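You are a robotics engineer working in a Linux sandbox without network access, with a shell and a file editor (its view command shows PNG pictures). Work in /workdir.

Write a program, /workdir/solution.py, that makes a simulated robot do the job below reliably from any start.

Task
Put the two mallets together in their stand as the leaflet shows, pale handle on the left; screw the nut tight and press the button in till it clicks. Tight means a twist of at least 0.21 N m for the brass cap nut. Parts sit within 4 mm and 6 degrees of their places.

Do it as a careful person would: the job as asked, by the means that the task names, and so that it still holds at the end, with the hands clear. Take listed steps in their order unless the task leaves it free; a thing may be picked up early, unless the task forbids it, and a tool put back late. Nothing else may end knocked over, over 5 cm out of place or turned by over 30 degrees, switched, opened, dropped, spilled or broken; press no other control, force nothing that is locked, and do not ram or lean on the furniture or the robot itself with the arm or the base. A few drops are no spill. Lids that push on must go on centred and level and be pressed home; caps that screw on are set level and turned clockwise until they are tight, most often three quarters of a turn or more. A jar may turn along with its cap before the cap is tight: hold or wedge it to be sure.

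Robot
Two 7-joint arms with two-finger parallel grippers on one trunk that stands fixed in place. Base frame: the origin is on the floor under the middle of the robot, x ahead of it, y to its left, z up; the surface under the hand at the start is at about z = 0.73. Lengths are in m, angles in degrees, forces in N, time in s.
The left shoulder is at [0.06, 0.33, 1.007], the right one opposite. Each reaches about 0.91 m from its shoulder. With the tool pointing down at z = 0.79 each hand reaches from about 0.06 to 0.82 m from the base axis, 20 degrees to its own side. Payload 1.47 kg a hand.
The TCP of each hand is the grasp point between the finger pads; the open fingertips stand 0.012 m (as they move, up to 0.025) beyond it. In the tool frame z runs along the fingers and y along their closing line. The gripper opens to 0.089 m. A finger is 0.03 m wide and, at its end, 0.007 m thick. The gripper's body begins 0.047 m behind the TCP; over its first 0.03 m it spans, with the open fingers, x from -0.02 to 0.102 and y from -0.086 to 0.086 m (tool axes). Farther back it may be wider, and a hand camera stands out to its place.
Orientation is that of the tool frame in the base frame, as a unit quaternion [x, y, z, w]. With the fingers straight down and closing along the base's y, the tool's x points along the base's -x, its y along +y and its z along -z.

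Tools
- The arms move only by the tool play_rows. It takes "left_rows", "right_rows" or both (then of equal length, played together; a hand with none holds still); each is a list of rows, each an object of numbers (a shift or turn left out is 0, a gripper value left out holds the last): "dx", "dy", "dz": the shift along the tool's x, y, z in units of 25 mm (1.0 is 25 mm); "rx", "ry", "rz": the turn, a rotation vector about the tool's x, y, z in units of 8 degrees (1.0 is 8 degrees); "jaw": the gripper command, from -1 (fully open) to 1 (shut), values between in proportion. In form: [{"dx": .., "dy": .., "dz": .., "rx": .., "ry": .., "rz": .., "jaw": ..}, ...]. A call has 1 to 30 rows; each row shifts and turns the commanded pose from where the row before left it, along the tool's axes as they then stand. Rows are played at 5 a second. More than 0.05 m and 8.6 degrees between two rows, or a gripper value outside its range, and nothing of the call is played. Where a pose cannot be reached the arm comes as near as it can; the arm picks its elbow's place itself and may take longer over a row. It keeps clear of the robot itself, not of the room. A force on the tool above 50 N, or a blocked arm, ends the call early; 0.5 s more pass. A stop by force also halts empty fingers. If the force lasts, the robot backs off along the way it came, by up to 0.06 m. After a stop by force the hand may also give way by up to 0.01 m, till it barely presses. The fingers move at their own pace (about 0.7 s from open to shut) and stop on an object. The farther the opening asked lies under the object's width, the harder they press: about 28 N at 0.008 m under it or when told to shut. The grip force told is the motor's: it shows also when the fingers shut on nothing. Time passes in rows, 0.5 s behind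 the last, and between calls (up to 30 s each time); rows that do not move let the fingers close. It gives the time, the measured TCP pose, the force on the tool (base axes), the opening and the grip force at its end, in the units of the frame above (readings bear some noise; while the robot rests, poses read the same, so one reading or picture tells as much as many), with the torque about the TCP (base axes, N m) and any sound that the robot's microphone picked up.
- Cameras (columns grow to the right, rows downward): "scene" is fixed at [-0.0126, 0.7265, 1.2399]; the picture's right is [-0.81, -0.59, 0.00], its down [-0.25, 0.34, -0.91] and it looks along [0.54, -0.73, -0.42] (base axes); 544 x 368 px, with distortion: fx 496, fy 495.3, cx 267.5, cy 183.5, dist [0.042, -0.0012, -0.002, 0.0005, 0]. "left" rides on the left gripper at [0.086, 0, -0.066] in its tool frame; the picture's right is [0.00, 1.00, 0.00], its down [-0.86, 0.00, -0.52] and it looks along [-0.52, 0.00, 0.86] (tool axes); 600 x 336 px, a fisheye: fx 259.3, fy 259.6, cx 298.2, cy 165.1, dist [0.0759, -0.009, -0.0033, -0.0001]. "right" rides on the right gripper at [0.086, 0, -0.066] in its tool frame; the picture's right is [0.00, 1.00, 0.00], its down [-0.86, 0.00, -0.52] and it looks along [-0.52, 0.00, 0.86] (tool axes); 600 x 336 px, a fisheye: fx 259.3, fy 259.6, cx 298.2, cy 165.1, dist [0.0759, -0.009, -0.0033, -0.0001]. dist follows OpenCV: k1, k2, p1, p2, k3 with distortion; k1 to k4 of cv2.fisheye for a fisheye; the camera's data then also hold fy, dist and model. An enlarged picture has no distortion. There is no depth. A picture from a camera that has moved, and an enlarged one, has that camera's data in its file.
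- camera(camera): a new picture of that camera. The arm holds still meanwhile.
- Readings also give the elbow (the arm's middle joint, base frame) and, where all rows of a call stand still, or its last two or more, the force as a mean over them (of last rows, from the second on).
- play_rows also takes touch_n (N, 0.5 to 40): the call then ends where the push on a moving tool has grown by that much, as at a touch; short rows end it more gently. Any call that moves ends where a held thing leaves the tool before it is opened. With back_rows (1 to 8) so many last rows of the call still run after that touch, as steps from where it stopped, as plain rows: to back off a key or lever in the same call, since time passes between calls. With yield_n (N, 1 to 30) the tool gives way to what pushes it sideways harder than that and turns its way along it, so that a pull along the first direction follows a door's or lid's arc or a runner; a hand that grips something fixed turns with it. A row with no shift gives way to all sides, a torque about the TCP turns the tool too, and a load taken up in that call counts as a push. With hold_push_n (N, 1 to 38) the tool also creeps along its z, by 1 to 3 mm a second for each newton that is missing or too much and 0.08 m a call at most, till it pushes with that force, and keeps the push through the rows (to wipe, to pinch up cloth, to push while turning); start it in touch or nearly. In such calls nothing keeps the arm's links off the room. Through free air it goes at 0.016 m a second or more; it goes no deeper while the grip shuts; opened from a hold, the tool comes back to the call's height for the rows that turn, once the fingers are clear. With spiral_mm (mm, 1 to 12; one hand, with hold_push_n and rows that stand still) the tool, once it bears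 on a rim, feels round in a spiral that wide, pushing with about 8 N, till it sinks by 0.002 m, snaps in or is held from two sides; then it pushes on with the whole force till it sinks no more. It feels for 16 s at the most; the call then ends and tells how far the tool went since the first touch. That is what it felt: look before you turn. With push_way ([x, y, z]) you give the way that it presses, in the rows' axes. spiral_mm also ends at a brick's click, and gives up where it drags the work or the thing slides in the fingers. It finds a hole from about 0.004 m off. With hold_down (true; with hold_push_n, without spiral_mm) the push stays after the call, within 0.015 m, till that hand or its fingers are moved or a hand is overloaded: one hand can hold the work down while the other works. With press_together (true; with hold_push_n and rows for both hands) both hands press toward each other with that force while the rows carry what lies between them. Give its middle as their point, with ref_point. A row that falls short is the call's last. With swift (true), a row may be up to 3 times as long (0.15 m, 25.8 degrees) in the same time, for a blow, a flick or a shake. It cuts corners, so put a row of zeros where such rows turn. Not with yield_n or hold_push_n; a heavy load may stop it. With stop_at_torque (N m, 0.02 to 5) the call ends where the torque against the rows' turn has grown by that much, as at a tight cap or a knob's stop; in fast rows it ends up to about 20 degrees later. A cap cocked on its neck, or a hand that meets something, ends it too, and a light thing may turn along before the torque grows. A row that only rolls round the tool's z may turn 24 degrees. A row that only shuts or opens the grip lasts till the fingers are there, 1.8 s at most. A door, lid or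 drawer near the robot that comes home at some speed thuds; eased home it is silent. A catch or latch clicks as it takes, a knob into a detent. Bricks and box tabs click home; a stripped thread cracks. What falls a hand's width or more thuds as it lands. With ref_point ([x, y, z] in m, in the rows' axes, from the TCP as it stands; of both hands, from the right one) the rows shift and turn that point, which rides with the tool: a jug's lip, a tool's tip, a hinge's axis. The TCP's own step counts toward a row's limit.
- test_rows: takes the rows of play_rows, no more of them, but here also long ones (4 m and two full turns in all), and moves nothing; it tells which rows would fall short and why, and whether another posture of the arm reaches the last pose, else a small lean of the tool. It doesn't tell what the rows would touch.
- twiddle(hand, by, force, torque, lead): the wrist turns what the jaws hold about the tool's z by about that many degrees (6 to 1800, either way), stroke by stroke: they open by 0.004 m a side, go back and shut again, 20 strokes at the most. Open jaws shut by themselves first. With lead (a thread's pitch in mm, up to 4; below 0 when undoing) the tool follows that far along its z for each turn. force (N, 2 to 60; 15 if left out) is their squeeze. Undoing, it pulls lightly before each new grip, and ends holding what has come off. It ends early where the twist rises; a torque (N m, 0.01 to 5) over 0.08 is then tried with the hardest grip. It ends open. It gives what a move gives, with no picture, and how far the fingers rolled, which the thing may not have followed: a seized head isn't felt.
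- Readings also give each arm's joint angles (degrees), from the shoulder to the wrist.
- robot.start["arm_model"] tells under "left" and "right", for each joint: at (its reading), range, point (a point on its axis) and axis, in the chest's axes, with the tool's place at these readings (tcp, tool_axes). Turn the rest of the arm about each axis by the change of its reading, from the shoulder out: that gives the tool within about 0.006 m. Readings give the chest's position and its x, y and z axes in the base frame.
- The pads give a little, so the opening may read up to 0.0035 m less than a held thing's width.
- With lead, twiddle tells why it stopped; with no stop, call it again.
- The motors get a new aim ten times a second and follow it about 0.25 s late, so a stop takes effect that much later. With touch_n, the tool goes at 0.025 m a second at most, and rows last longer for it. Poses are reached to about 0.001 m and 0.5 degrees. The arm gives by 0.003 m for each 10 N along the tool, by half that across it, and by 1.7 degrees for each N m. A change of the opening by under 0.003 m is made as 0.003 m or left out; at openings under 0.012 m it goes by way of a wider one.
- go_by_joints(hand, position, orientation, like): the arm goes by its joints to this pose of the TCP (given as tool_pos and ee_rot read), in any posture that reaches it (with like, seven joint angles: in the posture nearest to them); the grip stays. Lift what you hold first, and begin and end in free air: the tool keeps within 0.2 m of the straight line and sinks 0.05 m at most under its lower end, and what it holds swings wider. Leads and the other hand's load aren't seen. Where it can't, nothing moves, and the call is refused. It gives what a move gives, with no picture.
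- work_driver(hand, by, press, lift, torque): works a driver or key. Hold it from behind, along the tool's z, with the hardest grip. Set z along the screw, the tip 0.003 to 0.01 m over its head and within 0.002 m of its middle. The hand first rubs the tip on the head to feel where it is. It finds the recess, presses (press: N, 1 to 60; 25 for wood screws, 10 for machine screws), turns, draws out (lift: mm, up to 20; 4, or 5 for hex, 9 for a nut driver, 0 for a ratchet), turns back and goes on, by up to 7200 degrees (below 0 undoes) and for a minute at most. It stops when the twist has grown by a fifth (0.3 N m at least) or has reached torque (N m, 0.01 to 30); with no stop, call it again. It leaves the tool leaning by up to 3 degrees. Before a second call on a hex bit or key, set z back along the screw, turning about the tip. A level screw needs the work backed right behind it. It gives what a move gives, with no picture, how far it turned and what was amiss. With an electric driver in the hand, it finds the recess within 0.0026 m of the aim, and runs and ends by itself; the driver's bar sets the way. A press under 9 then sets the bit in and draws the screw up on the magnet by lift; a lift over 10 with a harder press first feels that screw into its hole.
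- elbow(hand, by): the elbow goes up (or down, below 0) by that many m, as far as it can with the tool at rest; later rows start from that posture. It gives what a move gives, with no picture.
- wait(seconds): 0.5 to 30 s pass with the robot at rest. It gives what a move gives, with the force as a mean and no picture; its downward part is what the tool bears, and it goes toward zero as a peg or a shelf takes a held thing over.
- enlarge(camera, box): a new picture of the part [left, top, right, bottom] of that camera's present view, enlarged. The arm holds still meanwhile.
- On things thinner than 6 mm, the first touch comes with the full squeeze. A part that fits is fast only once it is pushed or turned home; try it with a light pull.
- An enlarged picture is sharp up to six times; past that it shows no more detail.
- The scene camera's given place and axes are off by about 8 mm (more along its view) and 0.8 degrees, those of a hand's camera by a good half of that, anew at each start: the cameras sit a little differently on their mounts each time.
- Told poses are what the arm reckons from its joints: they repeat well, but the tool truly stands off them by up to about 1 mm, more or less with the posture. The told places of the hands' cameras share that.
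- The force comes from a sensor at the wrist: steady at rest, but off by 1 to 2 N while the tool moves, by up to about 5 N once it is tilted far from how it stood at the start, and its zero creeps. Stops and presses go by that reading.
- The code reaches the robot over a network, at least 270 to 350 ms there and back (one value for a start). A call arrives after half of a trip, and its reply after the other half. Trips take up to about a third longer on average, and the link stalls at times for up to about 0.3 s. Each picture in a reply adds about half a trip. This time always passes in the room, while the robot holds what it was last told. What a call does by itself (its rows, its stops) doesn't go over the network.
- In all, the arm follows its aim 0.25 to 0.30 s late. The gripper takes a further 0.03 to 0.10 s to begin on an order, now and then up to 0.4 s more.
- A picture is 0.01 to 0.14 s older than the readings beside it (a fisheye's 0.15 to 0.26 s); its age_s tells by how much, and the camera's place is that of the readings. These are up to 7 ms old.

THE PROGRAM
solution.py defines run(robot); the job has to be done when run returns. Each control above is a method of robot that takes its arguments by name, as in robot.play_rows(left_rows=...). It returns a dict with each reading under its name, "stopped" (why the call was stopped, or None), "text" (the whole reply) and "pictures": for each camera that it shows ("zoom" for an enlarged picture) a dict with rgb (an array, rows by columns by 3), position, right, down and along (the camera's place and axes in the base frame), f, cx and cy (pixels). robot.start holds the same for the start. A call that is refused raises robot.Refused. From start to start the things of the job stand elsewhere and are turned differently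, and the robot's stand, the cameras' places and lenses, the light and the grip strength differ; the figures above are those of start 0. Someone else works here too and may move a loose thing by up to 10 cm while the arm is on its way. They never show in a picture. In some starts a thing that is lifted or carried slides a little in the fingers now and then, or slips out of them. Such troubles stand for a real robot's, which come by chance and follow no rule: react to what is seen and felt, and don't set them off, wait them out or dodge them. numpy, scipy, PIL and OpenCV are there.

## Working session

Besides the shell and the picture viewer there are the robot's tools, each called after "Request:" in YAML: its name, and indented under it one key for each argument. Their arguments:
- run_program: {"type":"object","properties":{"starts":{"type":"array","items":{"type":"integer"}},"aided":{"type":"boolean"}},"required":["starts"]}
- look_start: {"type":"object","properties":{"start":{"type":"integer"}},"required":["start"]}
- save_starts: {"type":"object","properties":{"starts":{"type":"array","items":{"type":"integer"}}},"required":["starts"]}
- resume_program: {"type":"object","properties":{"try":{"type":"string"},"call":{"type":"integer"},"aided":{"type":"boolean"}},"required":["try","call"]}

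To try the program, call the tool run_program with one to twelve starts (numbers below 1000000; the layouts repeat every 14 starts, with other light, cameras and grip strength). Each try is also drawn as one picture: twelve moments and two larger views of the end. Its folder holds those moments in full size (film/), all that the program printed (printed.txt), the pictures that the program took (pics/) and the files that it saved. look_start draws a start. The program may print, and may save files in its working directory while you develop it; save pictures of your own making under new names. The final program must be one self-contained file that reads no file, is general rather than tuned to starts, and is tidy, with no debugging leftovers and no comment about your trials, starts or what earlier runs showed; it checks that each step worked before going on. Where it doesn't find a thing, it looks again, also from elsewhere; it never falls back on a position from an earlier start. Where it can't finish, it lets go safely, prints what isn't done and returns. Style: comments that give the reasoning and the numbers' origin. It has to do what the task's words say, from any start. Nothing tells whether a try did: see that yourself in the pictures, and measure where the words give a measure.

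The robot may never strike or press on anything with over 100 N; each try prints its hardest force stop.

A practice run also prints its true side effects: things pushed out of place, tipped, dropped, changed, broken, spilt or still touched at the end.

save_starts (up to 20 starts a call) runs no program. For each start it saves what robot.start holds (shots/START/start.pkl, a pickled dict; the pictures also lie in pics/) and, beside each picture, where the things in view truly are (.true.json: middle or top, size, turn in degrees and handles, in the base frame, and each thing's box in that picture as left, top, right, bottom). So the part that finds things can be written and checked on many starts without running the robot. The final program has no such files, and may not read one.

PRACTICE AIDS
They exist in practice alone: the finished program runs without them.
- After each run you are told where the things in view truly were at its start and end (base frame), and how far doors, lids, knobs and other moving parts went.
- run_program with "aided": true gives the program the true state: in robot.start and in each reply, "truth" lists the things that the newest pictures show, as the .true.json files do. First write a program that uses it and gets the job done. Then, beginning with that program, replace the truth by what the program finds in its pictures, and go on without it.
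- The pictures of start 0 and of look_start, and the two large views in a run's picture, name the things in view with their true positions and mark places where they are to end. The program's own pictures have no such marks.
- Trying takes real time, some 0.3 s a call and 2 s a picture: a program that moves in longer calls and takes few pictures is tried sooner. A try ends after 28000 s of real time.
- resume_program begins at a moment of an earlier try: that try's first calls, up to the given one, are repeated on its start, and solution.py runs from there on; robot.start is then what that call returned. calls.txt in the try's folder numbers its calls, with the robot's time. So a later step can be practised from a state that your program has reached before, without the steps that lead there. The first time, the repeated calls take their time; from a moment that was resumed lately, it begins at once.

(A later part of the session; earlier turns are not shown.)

```bash
cd /workdir/dev; ls; wc -l p*.py; cat p70_job.py
```

```text
c1.py
c2.py
cache
calib.py
d_drop.py
d_log.py
d_rec.py
d_res.py
d_skew.py
e1.py
e10.py
e2.py
e3.py
e4.py
e5.py
e6.py
e7.py
e8.py
e9.py
f1.py
fake.py
g1.py
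lay.py
mkres.py
mount0.pkl
off.py
old
p10_geom.py
p20_models.py
p30_view.py
p40_arm.py
p50_bench.py
p60_plan.py
p70_job.py
s1.py
s2.py
sub.py
t1.py
t10.py
t11.py
t12.py
t13.py
t14.py
t15.py
t2.py
t20.py
t21.py
t22.py
t23.py
t24.py
t25.py
t26.py
t27.py
t28.py
t29.py
t3.py
t30.py
t31.py
t32.py
t33.py
t34.py
t35.py
t36.py
t37.py
t38.py
t4.py
t40.py
t41.py
t42.py
t5.py
t6.py
v.py
x_go.py
xlib.py
   211 p10_geom.py
    87 p20_models.py
   274 p30_view.py
   375 p40_arm.py
   332 p50_bench.py
   177 p60_plan.py
   601 p70_job.py
  2057 total


# ---------------------------------------------------------------------------
# The job
# ---------------------------------------------------------------------------
# A step of the leaflet: the part, the handle that it belongs to, and three heights over that handle's butt (mm):
# of the part's foot when it is home, when it first meets the handle, and when the fingers let go of it.
Step = namedtuple("Step", "part handle home meets let_go")

TIGHT = 0.3             # N m: the 0.21 asked for, and a margin for the wrist's reading
LEAD = 1.25             # mm a turn: the M8 thread of the stud
SHOWS = 0.7             # the least mark for a part that is expected in a place; an empty place gets under 0.3
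TRIES = 12              # setbacks in any one step before the job is given up


class NotFound(Setback):
    """A part is nowhere to be seen."""


class Job:
    def __init__(self, robot):
        self.bench = bench = Bench()
        readings = dict(robot.start)
        self.left, self.right = self.arms = [Arm(robot, side, readings, bench) for side in ("left", "right")]
        self.left.other, self.right.other = self.right, self.left
        pale, brown = bench.pale, bench.brown
        # The leaflet's order. The nut rests 2 mm deep on the stud until it is turned; the button's peg goes in
        # loosely by 5 mm and is pressed from there.
        self.steps = [Step(pale, pale, 0, 42, 0), Step(brown, brown, 0, 42, 0),
                      Step(bench.ferrules[0], pale, 120, 208, 120), Step(bench.ferrules[1], brown, 120, 180, 120),
                      Step(bench.head, pale, 134, 208, 134), Step(bench.nut, pale, 209, 218, 216),
                      Step(bench.cross, brown, 134, 180, 134), Step(bench.button, brown, 167, 180, 174)]
        self.mounted, self.done = set(), set()      # the parts that are in the stand, and those that are home too
        self.leans = {pale: np.eye(4), brown: np.eye(4)}    # how each handle has moved from standing straight
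        self.calibrated, self.stocks = False, 0

    # --- where things belong
    def straight(self, handle, height=0):
        """The pose of a part with its foot that high (mm) on a handle that stands straight in its hole.

        The pale handle's hole is the left one, toward +y; the cross head lies along the stand."""
        side = 1 if handle is self.bench.pale else -1
        return self.bench.stand.pose @ shift([0, side * HOLE_SPACING / 2, HOLE_FLOOR + height * MM]) @ turn(Z, 90)

    def stack(self, handle):
        """The steps whose parts are mounted: the handle's own, and those of what is on it."""
        return [step for step in self.steps if step.handle is handle and step.part in self.mounted]

    def to_do(self):
        return [step for step in self.steps if step.part not in self.done]

    def on_axis(self, step, height):
        return self.leans[step.handle] @ self.straight(step.handle, height)

    def askew(self, step):
        """The turn (degrees) of the cross head out of the stand's line, if it is over 4 of the 6 allowed; else 0."""
        yaw = wrap(heading(step.part.pose[:3, 0]) - heading(self.straight(step.handle)[:3, 0]), 180)
        return yaw if step.part is self.bench.cross and abs(yaw) > 4 else 0

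    def is_home(self, step):
        return abs((inv(self.on_axis(step, step.home)) @ step.part.pose)[2, 3]) < 2.5 * MM and not self.askew(step)

    def seat(self, step):
        part, bench = step.part, self.bench
        tip = apply(self.on_axis(step, 0), step.handle.shape.hull[:, 2].max() * Z)
        # On the pale handle a bore has to be lifted over the stud too, which stands 10 mm above the tenon.
        rise = (step.meets - step.let_go + 10 * (step.meets == 208)) * MM
        return Seat(part, self.on_axis(step, step.let_go), rise, None if part is step.handle else tip,
                    7 * MM if part is bench.button else None, tip[2], exact=True, coaxial=part is bench.nut)

    # --- looking
    def survey(self):
        """Find the stand and the leaflet, and calibrate each hand's camera on the stand."""
        bench, views = self.bench, []
        self.right.rest()
        for x, y in ((0.62, 0.12), (0.57, 0.3), (0.62, -0.1), (0.72, 0.1)):
            views.append(overlook(self.left, np.array([x, y, TABLE])))
            bench.find(bench.stand, views, np.arange(-30, 31, 6))
            bench.find_leaflet(views)
            if bench.stand.pose is not None and bench.leaflet.pose is not None:
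                break
        else:
            raise Setback("the stand or its leaflet was not seen")
        # With the leaflet known, all else is lower than 0.1 m.
        bench.set_clutter(np.full(bench.bare.shape, 0.1))
        poses = []
        for arm in self.arms:
            arm.other.rest()
            views = [overlook(arm, bench.stand.middle), *circle_stand(arm, bench)]
            poses.append(bench.calibrate(arm.camera, views))
        bench.stand.pose = blend(*poses, 0.5)
        bench.stand.pose[2, 3] = TABLE
        self.calibrated = True

    def take_stock(self):
        """Look over the whole table, find every loose thing afresh, and map what else is there."""
        bench, views = self.bench, []
        loose = [part for part in bench.parts if part not in self.mounted]
        # At first all parts are laid out the usual way up; one that was lost sight of since may lie anyhow.
        fallen = [part for part in loose if part.pose is None and self.stocks]
        # Each time from 25 mm further round, so that nothing stays hidden behind a finger or a handle.
        foot = bench.stand.pose[:3, 3] + apply(turn(Z, 135 * self.stocks), 25 * MM * X) * bool(self.stocks)
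        self.stocks += 1
        # The second round is only for parts that the first did not show.
        for points in ([(-0.1, -0.45), (-0.12, -0.15), (0.06, -0.2), (0.04, 0.05), (-0.1, 0.28)],
                       [(-0.16, 0.05), (0.1, 0.3), (0.15, -0.05), (0.05, -0.45), (-0.16, -0.3)]):
            for point in foot + np.pad(points, ((0, 0), (0, 1))):
                arm = self.left if point[1] > 0 else self.right
                arm.other.rest()
                arm.grip(FULL_GAP)
                with contextlib.suppress(Setback):
                    views.append(overlook(arm, point))
            bench.find_parts(loose, views, fallen)
            missing = [part for part in loose if part.pose is None]
            if not missing:
                break
            fallen += missing
        bench.find_leaflet(views)
        bench.map_clutter(views)

    def measure_stack(self, arm, handle):
        """See how a handle leans in its hole, and how high its uppermost part sits. Returns whether that part shows."""
        steps = self.stack(handle)
        # The nut and the button can stand anywhere between two heights, so they say nothing about the handle.
        last, firm = steps[-1], [s for s in steps if s.let_go == s.home]
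        tip = apply(handle.pose, handle.shape.hull[:, 2].max() * Z) + 28 * MM * np.vstack([np.eye(3), -np.eye(3)])
        view = arm.photo(np.vstack([tip, *(s.part.points() for s in (firm[-1], last) if s.part is not handle)]))
        others = self.bench.known([s.part for s in firm]) + ([Placed(arm.load.shape, arm.pose @ arm.load_pose)] if arm.load else [])
        straight = [Placed(s.part.shape, self.straight(handle, s.home)) for s in firm]

        def lean(v):
            return about(self.straight(handle, 20)[:3, 3], nudge(v))

        # The hole leaves the handle 1.5 degrees of play each way. The shifts take up the camera's own error,
        # which the load shares; more than 4 mm of it is a mismatch.
        crossed = any(s.part is self.bench.cross for s in firm)
        starts = [(0, 0, 0, a, b, 0) for a in (0, -1.1, 1.1) for b in (0, -1.1, 1.1)]
        starts += [(0, 0, 0, 0, 0, yaw) for yaw in range(-88, 90, 8) if crossed and not arm.load]
        fits = [fit([view], straight, lean, (0.7, 0.7, 0.5, 1, 1, 3 if crossed else 0.01), 2 * MM, others, s) for s in starts]
        v, support = max(fits, key=lambda f: f[1].sum() + f[1][-1] - np.maximum(np.abs(f[0][:3]) - 4, 0).sum())
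        placed = [Placed(t.shape, lean(v) @ t.pose) for t in straight]
        if last not in firm:
            others = [t for t in others if t is not last.part]
            home = Placed(last.part.shape, lean(v) @ self.straight(handle, last.home))
            (up,), edges = max((fit([view], [home], lambda u: shift(u[0] * MM * home.pose[:3, 2]), [3], 1.5 * MM, others + placed, [u])
                                for u in range(0, last.let_go - last.home + 2, 2)), key=lambda f: f[1][0])
            placed, support = [*placed, Placed(home.shape, home.pose @ shift(up * MM * Z))], [*support, *edges]
        marks = [mark(view.colour_share(t, others + [o for o in placed if o is not t]), edges) for t, edges in zip(placed, support)]
        # A load may hide all but the handle's tip, and then that is all that matters.
        if (max(marks) if arm.load else marks[-1]) < SHOWS:
            return False
        self.leans[handle] = lean(v)
        for step, t in zip(steps, placed):
            step.part.pose = t.pose
        return True

    def inspect(self):
        """Look at the stand from the front, and count as mounted, or as home, only what shows so."""
        # The part that went astray may have dropped into its place.
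        for step in self.to_do()[:1]:
            if step.part.pose is None:
                self.mount(step, step.home)
        if not self.mounted:
            return
        arm, point = self.left, self.bench.stand.pose[:3, 3] + 0.17 * Z
        options = list(itertools.product((0.26, 0.3, 0.34), range(-45, 31, 15), (55, 45, 35)))
        arm.other.rest()
        arm.grip(FULL_GAP)
        arm.go_to_one_of([arm.viewpoint(point, distance, bearing, tilt, 0) for distance, bearing, tilt in options],
                         np.array([10 * distance + abs(bearing) / 30 - tilt / 15 for distance, bearing, tilt in options]))
        for handle in (self.bench.pale, self.bench.brown):
            for step in self.stack(handle)[::-1]:
                if self.measure_stack(arm, handle):
                    self.done -= {s.part for s in self.stack(handle) if not self.is_home(s)}
                    break
                self.unmount(step)

    def mount(self, step, height):
        step.part.pose = self.on_axis(step, height)
        self.mounted.add(step.part)

    def unmount(self, step):
        step.part.pose, self.leans[step.handle] = None, np.eye(4)
        self.mounted.discard(step.part)
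        self.done.discard(step.part)

    def measure_load(self, arm):
        """See how the part lies in the fingers: it can have slid along the pads, or swung between them.
        Returns whether it lies about as was thought."""
        part, tool = arm.load, arm.pose
        pose, pivot = tool @ arm.load_pose, (fingertip(part.width) - 8 * MM) * Z
        view = arm.photo(apply(pose, part.shape.hull * 1.3 - 0.3 * part.shape.middle))

        def move(v):
            return tool @ about(pivot, nudge(v)) @ inv(tool)

        fits = []
        for far, swing in ((0, 0), (4, 7), (9, 16)):
            starts = {(x, 0, z, 0, ry, 0) for x in (-far, 0, far) for z in (-far, 0, far) for ry in (-swing, 0, swing)}
            fits += [fit([view], [Placed(part.shape, pose)], move, (3, 1, 3, 0.3, 4, 0.3), 2.5 * MM, (), s) for s in starts]
            v, support = max(fits, key=lambda f: f[1][0])
            # With most of its edges in place, no other pose can match better.
            if support[0] > 0.7:
                break
        if mark(view.colour_share(Placed(part.shape, move(v) @ pose), ()), support[0]) < SHOWS:
            raise Setback(f"the {part.name} cannot be made out in the fingers")
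        arm.load_pose = inv(tool) @ move(v) @ pose
        return norm(v[:3]) < 5 and norm(v[3:]) < 5

    # --- taking and putting
    def holds(self, arm):
        """The pads give by up to 3.5 mm; any other opening means that the part is gone, or is held askew."""
        return -6 * MM < arm.gap - arm.load.width < 3 * MM

    def check_hold(self, arm):
        if not self.holds(arm):
            raise Setback(f"the fingers are {arm.gap / MM:.0f} mm apart on the {arm.load.name}")

    def reach_for(self, part, plan):
        """Bring the open fingers round the part. Returns the pose over it from which they came down."""
        arm = plan.arm
        arm.other.rest()
        arm.grip(part.width + OPENING)
        arm.travel(plan.way[0], plan.posture)
        # Someone may have moved it meanwhile, so look again from close by.
        view = arm.photo(apply(part.pose, part.shape.hull * 1.5 - 0.5 * part.shape.middle))
        score, pose = self.bench.examine(part, [view], part.pose, 12 * MM)
        if score < SURE:
            self.bench.let_downs.append((part, part.middle))
            part.pose = None
            raise Setback(f"the {part.name} is not where it was seen")
        way = pose @ inv(part.pose) @ plan.way
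        part.pose = pose
        arm.slide(way[0])
        if arm.slide(way[-1], touch_n=5) and arm.pose[2, 3] > way[-1][2, 3] + 1.5 * MM:
            raise Setback(f"the fingers met something on their way to the {part.name}")
        arm.settle(way[-1], np.zeros(3))
        return way[0]

    def take(self, part, plan):
        arm, above = plan.arm, self.reach_for(part, plan)
        arm.grip(0)
        arm.load, arm.load_pose, arm.origin, part.pose = part, inv(plan.grasp), part.pose, None
        if not self.holds(arm):
            gap = arm.gap
            self.let_go(arm, above[2, 3] - arm.pose[2, 3])
            raise Setback(f"the fingers shut to {gap / MM:.0f} mm on the {part.name}")
        arm.slide(above)
        self.check_hold(arm)

    def let_go(self, arm, rise):
        part, arm.load = arm.load, None
        arm.grip(max(part.width, arm.gap) + OPENING)
        arm.rise(rise)

    def present(self, arm, seat):
        """Carry the load to the seat and measure it in the fingers. Returns the pose that it is to get."""
        for _ in range(3):
            grasp = inv(arm.load_pose)
            ways = seat.ways(grasp)
            detour = np.array([norm(rotvec(inv(arm.pose) @ way[0])) for way in ways])
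            cost, i, posture = best_placing(arm, seat, grasp, np.minimum(detour / 60, 0.5), arm.other.q)
< truncated lines 346-394 >
...ched.append((first or (plan, spot), spot.rest))
        return None

    def prepare(self, step, later=contextlib.nullcontext):
        """A plan that takes the step's part to its seat. If there is no good one, as the bench will be `later`,
        the part is first moved to a free place on the table, which hands it over or turns it round."""
        part = step.part
        for moves_left in range(4, -1, -1):
            with later():
                seat = self.seat(step)
                plan = best_plan(takings(self.arms, part.pose, seat), seat)
            move = plan.cost > AWKWARD and moves_left and part not in self.mounted and self.detour(part, seat, later, plan.cost - 1)
            if not move:
                return plan
            self.take(part, move[0])
            self.put_down(move[0].arm, move[1])

    @contextlib.contextmanager
    def as_before(self, step):
        """Lets the bench be for a while as it will be when that step's turn comes."""
        earlier = [s for s in self.steps[:self.steps.index(step)] if s.part not in self.mounted]
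        poses = [s.part.pose for s in earlier]
        for s in earlier:
            s.part.pose = self.on_axis(s, s.home)
        try:
            yield
        finally:
            for s, pose in zip(earlier, poses):
                s.part.pose = pose

    # --- the steps
    def bring(self, arm, step):
        """Bring the load onto its handle, or into its hole, as far as it goes by itself."""
        part, depth = step.part, (step.meets - step.let_go) * MM
        # A part that has slid on by 40 mm drops the rest of the way; the nut and the button have to be right.
        play = 4.5 * MM if depth > 10 * MM else 2.5 * MM
        for _ in range(4):
            seat = self.seat(step)
            goal = self.present(arm, seat)
            if part is not step.handle:
                # If the load hides the handle after all, the lean that was last seen has to do.
                self.measure_stack(arm, step.handle)
                goal = self.on_axis(step, step.let_go) @ inv(seat.pose) @ goal
            short = self.lower(arm, goal, depth + 4 * MM, 7 * MM)
            if depth > 10 * MM and play < short < depth + 3 * MM:
                # It binds, or rests on a chamfer: push it on, giving way to the sides.
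                arm.press(8, 25, yield_n=2)
                self.check_hold(arm)
                short = (arm.pose @ arm.load_pose)[2, 3] - goal[2, 3]
            if -5 * MM < short < play:
                return
            arm.slide(shift((seat.rise + HOVER - max(short, -6 * MM)) * goal[:3, 2]) @ arm.pose)
            self.check_hold(arm)
        raise Setback(f"the {part.name} does not go into its place")

    def leave(self, arm, step):
        """Let go of the part, and see that it stays on its handle."""
        arm.load = None
        self.mount(step, step.let_go)
        arm.grip(step.part.width + OPENING)
        arm.rise(lift_over(arm.pose, self.seat(step).top + 25 * MM))
        if not self.measure_stack(arm, step.handle):
            raise Setback(f"the {step.part.name} does not show in its place")

    def straighten(self, step, plan):
        """Turn the cross head on its handle until it lies along the stand."""
        arm = plan.arm
        self.reach_for(step.part, plan)
        arm.grip(0)
        arm.slide(about(step.part.middle, turn(Z, -self.askew(step))) @ arm.pose)
        self.leave(arm, step)

    def steady(self, arm, handle):
        """Take the handle by its waist, 88 mm over the butt: it would turn along with the nut."""
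        waist = apply(handle.pose, 88 * MM * Z)
        options = list(itertools.product(range(-60, 61, 10), (77, 68, 85, 60), (0, 180)))
        ways = np.array([[shift(waist) @ leaning(arm.bearing(waist) + side, tilt) @ turn(Z, roll) @ shift(-back * MM * Z)
                          for back in (70, 50, 30, 10)] for side, tilt, roll in options])
        cost, i, posture = best_way(arm, ways, 50 * MM, np.array([abs(tilt - 77) / 20 for _, tilt, _ in options]), beside=arm.other.q)
        if not np.isfinite(cost):
            raise Setback(f"the {arm.side} hand cannot get at the {handle.name}")
        arm.grip(50 * MM)
        arm.travel(ways[i, 0], posture)
        arm.way_back = ways[i, 0]
        if arm.slide(ways[i, -1], touch_n=5):
            raise Setback(f"the fingers met something on their way to the {handle.name}")
        arm.settle(ways[i, -1], np.zeros(3))
        arm.grip(0)
        if not 20 * MM < arm.gap < 34 * MM:
            raise Setback(f"the {handle.name} is not between the fingers")

    def stop_steadying(self, arm):
        if arm.way_back is not None:
            arm.grip(50 * MM)
            arm.slide(arm.way_back)
            arm.way_back = None

    def screw_nut(self, step, plan):
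        """Set the nut on the stud, unless it is there already, and turn it until it is tight."""
        nut, arm = step.part, plan.arm
        if nut in self.mounted:
            self.reach_for(nut, plan)
            self.steady(arm.other, step.handle)
            # It may have jammed on its way, so ease it first.
            turns, foot = [-120, 480], nut.pose[:3, 3]
        else:
            self.take(nut, plan)
            self.present(arm, self.seat(step))
            self.steady(arm.other, step.handle)
            self.bring(arm, step)
            turns, foot = [360], (arm.pose @ arm.load_pose)[:3, 3]
            arm.load = None
            self.mount(step, step.let_go)
        # After a first turn the nut stays on by itself. The fingers then go down to just over the head, from
        # where they reach the nut on all of its seven turns.
        low = arm.pose[:3, 3] + self.on_axis(step, step.home)[:3, 3] - foot
        for by in turns + [900] * 4:
            why = arm.call("twiddle", hand=arm.side, by=by, force=15, torque=TIGHT, lead=np.sign(by) * LEAD)["stopped"]
            if by > 0:
                if why:
                    break
                arm.slide(shift(low - arm.pose[:3, 3]) @ arm.pose, 5 * MM)
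        if "torque asked for" not in (why or ""):
            raise Setback(f"the nut did not get tight: {why or 'it turns on and on'}")
        self.stop_steadying(arm.other)
        self.leave(arm, step)

    def touch(self, part, spot, onward, ignore=()):
        """Set the shut fingertips down on a spot of the part's top, in a posture from which they can go on by
        the vector `onward`. Returns the arm, and the pose from which it came down."""
        options = list(itertools.product(EVERY_YAW, (0, 10, 20, 30, 45), (0, 90, -90)))
        tools = np.array([leaning(yaw, tilt) @ turn(Z, roll) for yaw, tilt, roll in options])
        # A leaning tool bears on the lower edge of its tips, which are 32 by 14 mm.
        bearing = np.c_[np.sign(np.round(tools[:, 2, :2], 3)) * (-13 * MM, -5 * MM), [fingertip(0)] * len(tools)]
        ways = np.array([[shift(spot + off) @ tool @ shift(-edge) for off in (30 * MM * Z, 6 * MM * Z, -4 * MM * Z, onward)]
                         for tool, edge in zip(tools, bearing)])
        # Their length helps with a part that rolls under them.
        costs = np.array([tilt / 10 + abs(roll) / 45 for _, tilt, roll in options]) + 2 * np.abs(tools[:, :3, 1] @ unit(onward))
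        (cost, i, posture), arm = min(((best_way(arm, ways, 0, costs, [part, *ignore]), arm) for arm in self.arms),
                                      key=lambda f: f[0][0] + 0.5 * f[1].at_rest())
        if not np.isfinite(cost):
            raise NoWay(f"no fingertips reach the {part.name}")
        arm.other.rest()
        arm.grip(0)
        arm.travel(ways[i, 0], posture)
        arm.settle(ways[i, 1], np.zeros(3))
        if not arm.slide(ways[i, 2], 1.5 * MM, touch_n=2.5):
            raise Setback(f"the fingertips did not meet the {part.name}")
        return arm, ways[i, 0]

    def draw_out(self, part):
        """Draw a part that the fingers cannot get round 30 mm toward open room, by its top."""
        points, steps = part.points(), np.array([turn(Z, yaw)[:3, 0] for yaw in EVERY_YAW[::2]]) * 30 * MM
        room = sum(self.bench.clearance(points + share * steps[:, None], [part]).min(1) for share in (0.3, 0.6, 1))
        spots = free_spots(self.bench, self.arms, part, 1) or [self.bench.MIDDLE]
        liking = room + 0.3 * steps @ unit((spots[0] - part.middle) * [1, 1, 0])
        # A little chance keeps a pull that did not help from being made over and over.
        order = np.argsort(self.left.random.normal(-liking, 3 * MM))
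        crown = points[points[:, 2] > points[:, 2].max() - 1.5 * MM]
        # If there is no room over its middle, there may be over its leading edge.
        for step, ahead in itertools.product(steps[order[:5]], (0, 0.8)):
            with contextlib.suppress(NoWay):
                arm, above = self.touch(part, crown.mean(0) + ahead * (crown[(crown @ step).argmax()] - crown.mean(0)), step)
                part.pose = None
                arm.slide(shift(step) @ arm.pose, 3 * MM, hold_push_n=4, push_way=arm.down())
                arm.rise(40 * MM)
                return arm.slide(shift(step + 10 * MM * Z) @ above)

    def press_button(self, step):
        """Press the button with the shut fingertips, harder and harder, until it clicks."""
        crown = apply(step.part.pose, step.part.shape.hull[:, 2].max() * Z)
        arm, above = self.touch(step.part, crown, -9 * MM * Z, [self.bench.cross, step.handle])
        heard = any(arm.press(newtons, 10).get("heard") for newtons in (8, 15, 22, 30, 38))
        # The rows count from the commanded pose, which the pressing has left up to 30 mm too deep.
        arm.rise(40 * MM)
        arm.slide(shift(10 * MM * Z) @ above)
        arm.grip(FULL_GAP)
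        if not self.measure_stack(arm, step.handle) or not (heard or self.is_home(step)):
            raise Setback("the button did not click home")

    def do(self, step):
        bench, part = self.bench, step.part
        if part.pose is None:
            raise NotFound(f"the {part.name} was not found")
        if part not in self.mounted or part is bench.nut or self.askew(step):
            plan = self.prepare(step)
            if not np.isfinite(plan.cost):
                if part not in self.mounted:
                    self.draw_out(part)
                raise Setback(f"no arm could take the {part.name} as it lay")
            if part is bench.nut:
                self.screw_nut(step, plan)
            elif part in self.mounted:
                self.straighten(step, plan)
            else:
                self.take(part, plan)
                self.bring(plan.arm, step)
                self.leave(plan.arm, step)
        if part is bench.button:
            self.press_button(step)
        if not self.is_home(step):
            raise Setback(f"the {part.name} does not sit as it should")
        self.done.add(part)

    # --- after a setback
    def withdraw(self, arm):
        """Open fingers that have nothing to carry, and rise until hand and load are clear of everything."""
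        if arm.load and not self.holds(arm):
            # Fingers that have lost their part on its way down a handle shut on that handle.
            on_handle = any(h.distance(apply(arm.pose, fingertip(arm.gap) * Z)) < 3 * MM for h in self.bench.cradles if h in self.mounted)
            if on_handle or arm.gap < 3 * MM:
                arm.load = None
        self.stop_steadying(arm)
        if not arm.load and arm.reading("gripper_force") > 5:
            arm.grip(arm.gap + 2 * OPENING)
        poses = np.array([shift(up * Z) @ arm.pose for up in np.arange(0, 0.16, 0.01)])
        clear = arm.hand_room(poses, arm.gap, arm.load_points(), 10 * MM) >= 0
        if not clear[0]:
            arm.slide(poses[clear.argmax() or -1])

    def put_back(self, arm):
        """Lay the load down by feel, as it may lie anyhow in the fingers: where it was taken, or on a free spot."""
        part, grasp = arm.load, inv(arm.load_pose)
        spots = [shift(spot) @ turn(Z, yaw) @ resting(part.shape, lie) for lie in part.lies
                 for spot in free_spots(self.bench, self.arms, part) for yaw in range(0, 360, 90)]
        arm.other.rest()
        for place in [arm.origin] + spots:
            seat = Seat(part, shift(15 * MM * Z) @ place, rise=20 * MM)
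            cost, i, posture = best_placing(arm, seat, grasp, beside=arm.other.q)
            if np.isfinite(cost):
                arm.travel(seat.ways(grasp)[i, 0], posture)
                return self.put_here(arm)
        raise Setback(f"there is no place to put the {part.name} down")

    def put_here(self, arm):
        height = arm.pose[2, 3]
        arm.slide(shift((TABLE - height) * Z) @ arm.pose, 5 * MM, touch_n=4)
        self.let_go(arm, height - arm.pose[2, 3])

    def free_hands(self):
        # Fingers that have just lost their part need a moment to shut.
        self.left.call("wait", seconds=1)
        for arm in self.arms:
            self.withdraw(arm)
        for arm in self.arms:
            if arm.load:
                self.put_back(arm)

    # --- the whole
    def attempt(self):
        """Go on from whatever state the bench is in, until the job is done or something goes wrong."""
        if self.stocks:
            self.free_hands()
            self.inspect()
        elif not self.calibrated:
            self.survey()
        if any(step.part not in self.mounted for step in self.steps):
            self.take_stock()
        # A part that lies close to the stand may be out of reach once the handles stand: move it beforehand.
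        for step in self.steps[4:] if not self.mounted else ():
            if step.part.pose is not None and step.part is not self.bench.nut:
                self.prepare(step, functools.partial(self.as_before, step))
        for step in self.to_do():
            self.do(step)
        self.inspect()
        if self.to_do():
            raise Setback(f"the {self.to_do()[0].part.name} did not stay in its place")

    def run(self):
        setbacks = Counter()
        while max(setbacks.values(), default=0) < TRIES:
            try:
                self.attempt()
                break
            except Setback as setback:
                print(f"Setback: {setback}.")
                # A search takes in the whole table, each time from other places; four of them are enough.
                setbacks[len(self.done)] += 3 if isinstance(setback, NotFound) else 1
        with contextlib.suppress(Setback):
            self.free_hands()
        for arm in self.arms:
            with contextlib.suppress(Setback):
                if arm.load:
                    self.put_here(arm)
                arm.rest()
        missing = [step.part.name for step in self.to_do()]
        print(f"Not done: {', '.join(missing)}." if missing else "Both mallets stand assembled; the nut is tight, the button in.")


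def run(robot):
    Job(robot).run()
```

```bash
cd /workdir/dev; sed -n 240,300p p70_job.py; cat p20_models.py
```

```text
    def take(self, part, plan):
        arm, above = plan.arm, self.reach_for(part, plan)
        arm.grip(0)
        arm.load, arm.load_pose, arm.origin, part.pose = part, inv(plan.grasp), part.pose, None
        if not self.holds(arm):
            gap = arm.gap
            self.let_go(arm, above[2, 3] - arm.pose[2, 3])
            raise Setback(f"the fingers shut to {gap / MM:.0f} mm on the {part.name}")
        arm.slide(above)
        self.check_hold(arm)

    def let_go(self, arm, rise):
        part, arm.load = arm.load, None
        arm.grip(max(part.width, arm.gap) + OPENING)
        arm.rise(rise)

    def present(self, arm, seat):
        """Carry the load to the seat and measure it in the fingers. Returns the pose that it is to get."""
        for _ in range(3):
            grasp = inv(arm.load_pose)
            ways = seat.ways(grasp)
            detour = np.array([norm(rotvec(inv(arm.pose) @ way[0])) for way in ways])
            cost, i, posture = best_placing(arm, seat, grasp, np.minimum(detour / 60, 0.5), arm.other.q)
            if not np.isfinite(cost):
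                raise Setback(f"there is no way to place the {arm.load.name} as it lies in the fingers")
            arm.travel(ways[i, 0], posture)
            self.check_hold(arm)
            if self.measure_load(arm):
                break
        return seat.goals[i]

    def lower(self, arm, goal, start, beyond):
        """Hold the load `start` over the goal, then feel down, to `beyond` it. Returns how far short it stops."""
        axis, tool = goal[:3, 2] if goal[2, 2] > 0.95 else Z, goal @ inv(arm.load_pose)

        def short():
            return (apply(arm.pose @ arm.load_pose, np.zeros(3)) - goal[:3, 3]) @ axis

        arm.slide(shift(max(short(), start) * axis) @ tool)
        arm.slide(shift(start * axis) @ tool)
        arm.settle(shift(start * axis) @ tool, arm.load_pose[:3, 3])
        touched = arm.slide(shift(-beyond * axis) @ tool, 5 * MM, touch_n=4)
        self.check_hold(arm)
        return short() if touched else -np.inf

    def put_down(self, arm, spot):
        goal = self.present(arm, spot)
        if not -10 * MM < self.lower(arm, goal, 4 * MM, 11 * MM) < 2 * MM:
            raise Setback(f"the {spot.part.name} did not meet the table where it should")
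        spot.part.pose = goal @ inv(spot.pose) @ spot.rest
        self.let_go(arm, lift_over(arm.pose, spot.top + 30 * MM))

    def detour(self, part, seat, later, limit):
        """The first move (plan, spot) of the shortest chain of moves over the table after which the part gets
        to its seat, each at a cost under `limit`. Only a part that has no other way is moved more than once."""
        places = free_spots(self.bench, self.arms, part)
        untried = [[Spot(part, shift(place) @ turn(Z, yaw), lie, rest) for place in places
                    for yaw in range(0, part.period or 360, 45 if part.turns_matter(lie) else 360)]
                   for lie, rest in [*zip(part.lies, part.lies), *part.topples]]
        reached = [(None, part.pose)]
        for first, start in reached:


# ---------------------------------------------------------------------------
# The kit and the hand. Sizes are in mm, measured in enlarged pictures.
# ---------------------------------------------------------------------------
TABLE = 0.73            # given height of the surface
HOLE_FLOOR, STAND_TOP, HOLE_SPACING = 7.6 * MM, 50 * MM, 120 * MM
BLOCK_TOP, CRADLE_RISE = 20 * MM, 11.5 * MM


def bore(radius, foot, top, chamfer, frame=np.eye(4)):
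    """A hole from `foot` to `top`, with a chamfered mouth."""
    return Turned([(0, foot), (radius, foot), (radius, top - chamfer), (radius + chamfer, top),
                   (radius + chamfer, top + 1), (0, top + 1)], frame=frame, hole=True)


def handle(length, stuff):
    return Turned([(0, 0), (11, 0), (15.2, 2.1), (16, 5.6), (16, 48), (15.4, 60), (13.7, 72), (12.4, 82), (12.1, 89),
                   (12.6, 96), (13.9, 103.5), (16, 109.5), (16, 120), (11, 120), (11, length - 0.8),
                   (10.2, length), (0, length)], stuff)


def cheek(side):
    """One of the cross head's two round ends."""
    return Turned([(0, 19.8), (19, 19.8), (17.4, 23.5), (22.4, 32.5), (22.4, 49.2), (20.5, 53.1), (0, 53.1)],
                  "pale", shift(23 * MM * Z) @ turn(Y, 90 * side))


STAND = Shape(Box((-35, -105, 7.6), (35, 105, 50), "brown"), Box((-39.8, -129.7, 0), (39.8, 129.7, 7.6), "pale"),
              *[bore(16.5, 7.6, 50, 1.8, shift(side * HOLE_SPACING / 2 * Y)) for side in (1, -1)])
# The leaflet's origin is the middle of its lower edge; it leans back along x, on a strut.
LEAFLET = Shape(Box((0, -210, 0), (25, 210, 297), "card", turn(Y, 27)))
LEAFLET_FOOT = Shape(Box((0, -210, 0), (2, 210, 50), "card", turn(Y, 27)))
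LEAFLET_FACE = apply(turn(Y, 27), [(0, y * MM, z * MM) for y in range(-205, 210, 10) for z in range(5, 120, 10)])
# The wall behind the bench, the shelf on it with its load, and the shelf's brackets, all from the stand's foot
# and with 15 mm to spare.
WALL_AND_SHELF = [Box((345, -2000, 0), (900, 2000, 2000)), Box((60, -2000, 490), (400, -180, 620)),
                  Box((200, -2000, 390), (400, -280, 500))]
BLOCK = Shape(Box((-95, -30, 0), (95, 30, 20), "pale"))
# The half of the cradle that lies under one handle, in that handle's frame.
CRADLE = Shape(Box((5, -36, 20), (27, 36, 120)))
PALE_HANDLE = Shape(handle(208, "pale"), Turned([(0, 208), (3.9, 208), (3.9, 218), (0, 218)]))
BROWN_HANDLE = Shape(handle(180, "brown"), bore(5.2, 165, 180, 0.8))
FERRULE = Shape(Turned([(0, 0), (15.2, 0), (16, 0.8), (16, 13.2), (15.2, 14), (0, 14)], "brass"), bore(11.2, -1, 14, 1))
DARK_HEAD = Shape(Turned([(0, 0), (20.8, 0), (22.8, 3), (27.5, 68.4), (26.5, 73), (20, 74.3), (12, 75), (0, 75)], "dark"),
                  bore(11.2, -1, 75, 0.8))
CROSS_HEAD = Shape(Box((-19.8, -23, 0), (19.8, 23, 46), "pale"), cheek(1), cheek(-1), bore(11.2, -1, 46, 0.8))
NUT = Shape(Turned([(0, 0), (15, 0), (15, 10.5), (12.7, 12.3), (10.5, 13.9), (7.5, 15.5), (3.7, 16.7), (0, 17.1)], "brass"))
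BUTTON = Shape(Turned([(0, 0), (4.9, 0), (4.9, 13), (13.9, 13), (13.9, 21.3), (13.2, 22.8), (11.4, 24), (6.9, 24.7), (0, 25)],
                      "dark"))

FULL_GAP = 0.089
EYE = np.array([0.086, 0, -0.066])      # the hand camera's given place in the tool frame
PAD = 16 * MM           # half the width of a finger


def fingertip(gap):
    """How far the tips stand beyond the TCP: they swing on 54.6 mm links, farthest out at a gap of 17 mm."""
    return 25.5 * MM - 54.6 * MM + np.sqrt((54.6 * MM) ** 2 - (gap / 2 - 8.5 * MM) ** 2)


def finger_bodies(gap):
    """Each finger's tip, its pad and its three links, in the tool frame."""
    h, tip = gap / 2 / MM, fingertip(gap) / MM
    knuckle, elbow = np.array([0, h + 9, tip - 44]), np.array([0, 45 + 0.74 * h, -38 - 0.93 * h])
    links = ((knuckle, elbow, 16), (elbow, np.array([0, 35, -85]), 8), (knuckle, np.array([0, 15, -66]), 14))
    bodies = []
    for side in (np.eye(4), turn(Z, 180)):
        bodies += [Box((-16, h, tip - 9), (16, h + 7, tip), frame=side),
                   Box((-16, h, tip - 46), (16, h + 14, tip - 9), frame=side)]
        bodies += [Box((-width, -8, -5), (width, 8, norm(b - a) + 5), frame=side @ shift(a * MM) @ align(Z, b - a))
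                   for a, b, width in links]
    return bodies


def palm_bodies():
    """The gripper's body, its flange, its plug box, the hand camera and the camera's bracket."""
    return [Box((-22, -50, -100), (22, 50, -46)), Box((-38, -50, -185), (38, 50, -100)),
            Box((-58, -20, -120), (-22, 20, -82)), Box((74, -18, -102), (110, 18, -66)),
            Box((30, -12, -135), (92, 12, -95))]


@functools.cache
def hand_skin(gap_mm):
    """Points on the hand, and how far off each is to be kept: the palm's are coarse, and its form less sure."""
    fingers, palm = Shape(*finger_bodies(gap_mm * MM)).skin(9 * MM), Shape(*palm_bodies()).skin(18 * MM)
    return np.vstack([fingers, palm]), np.repeat([0, 4 * MM], [len(fingers), len(palm)])
```

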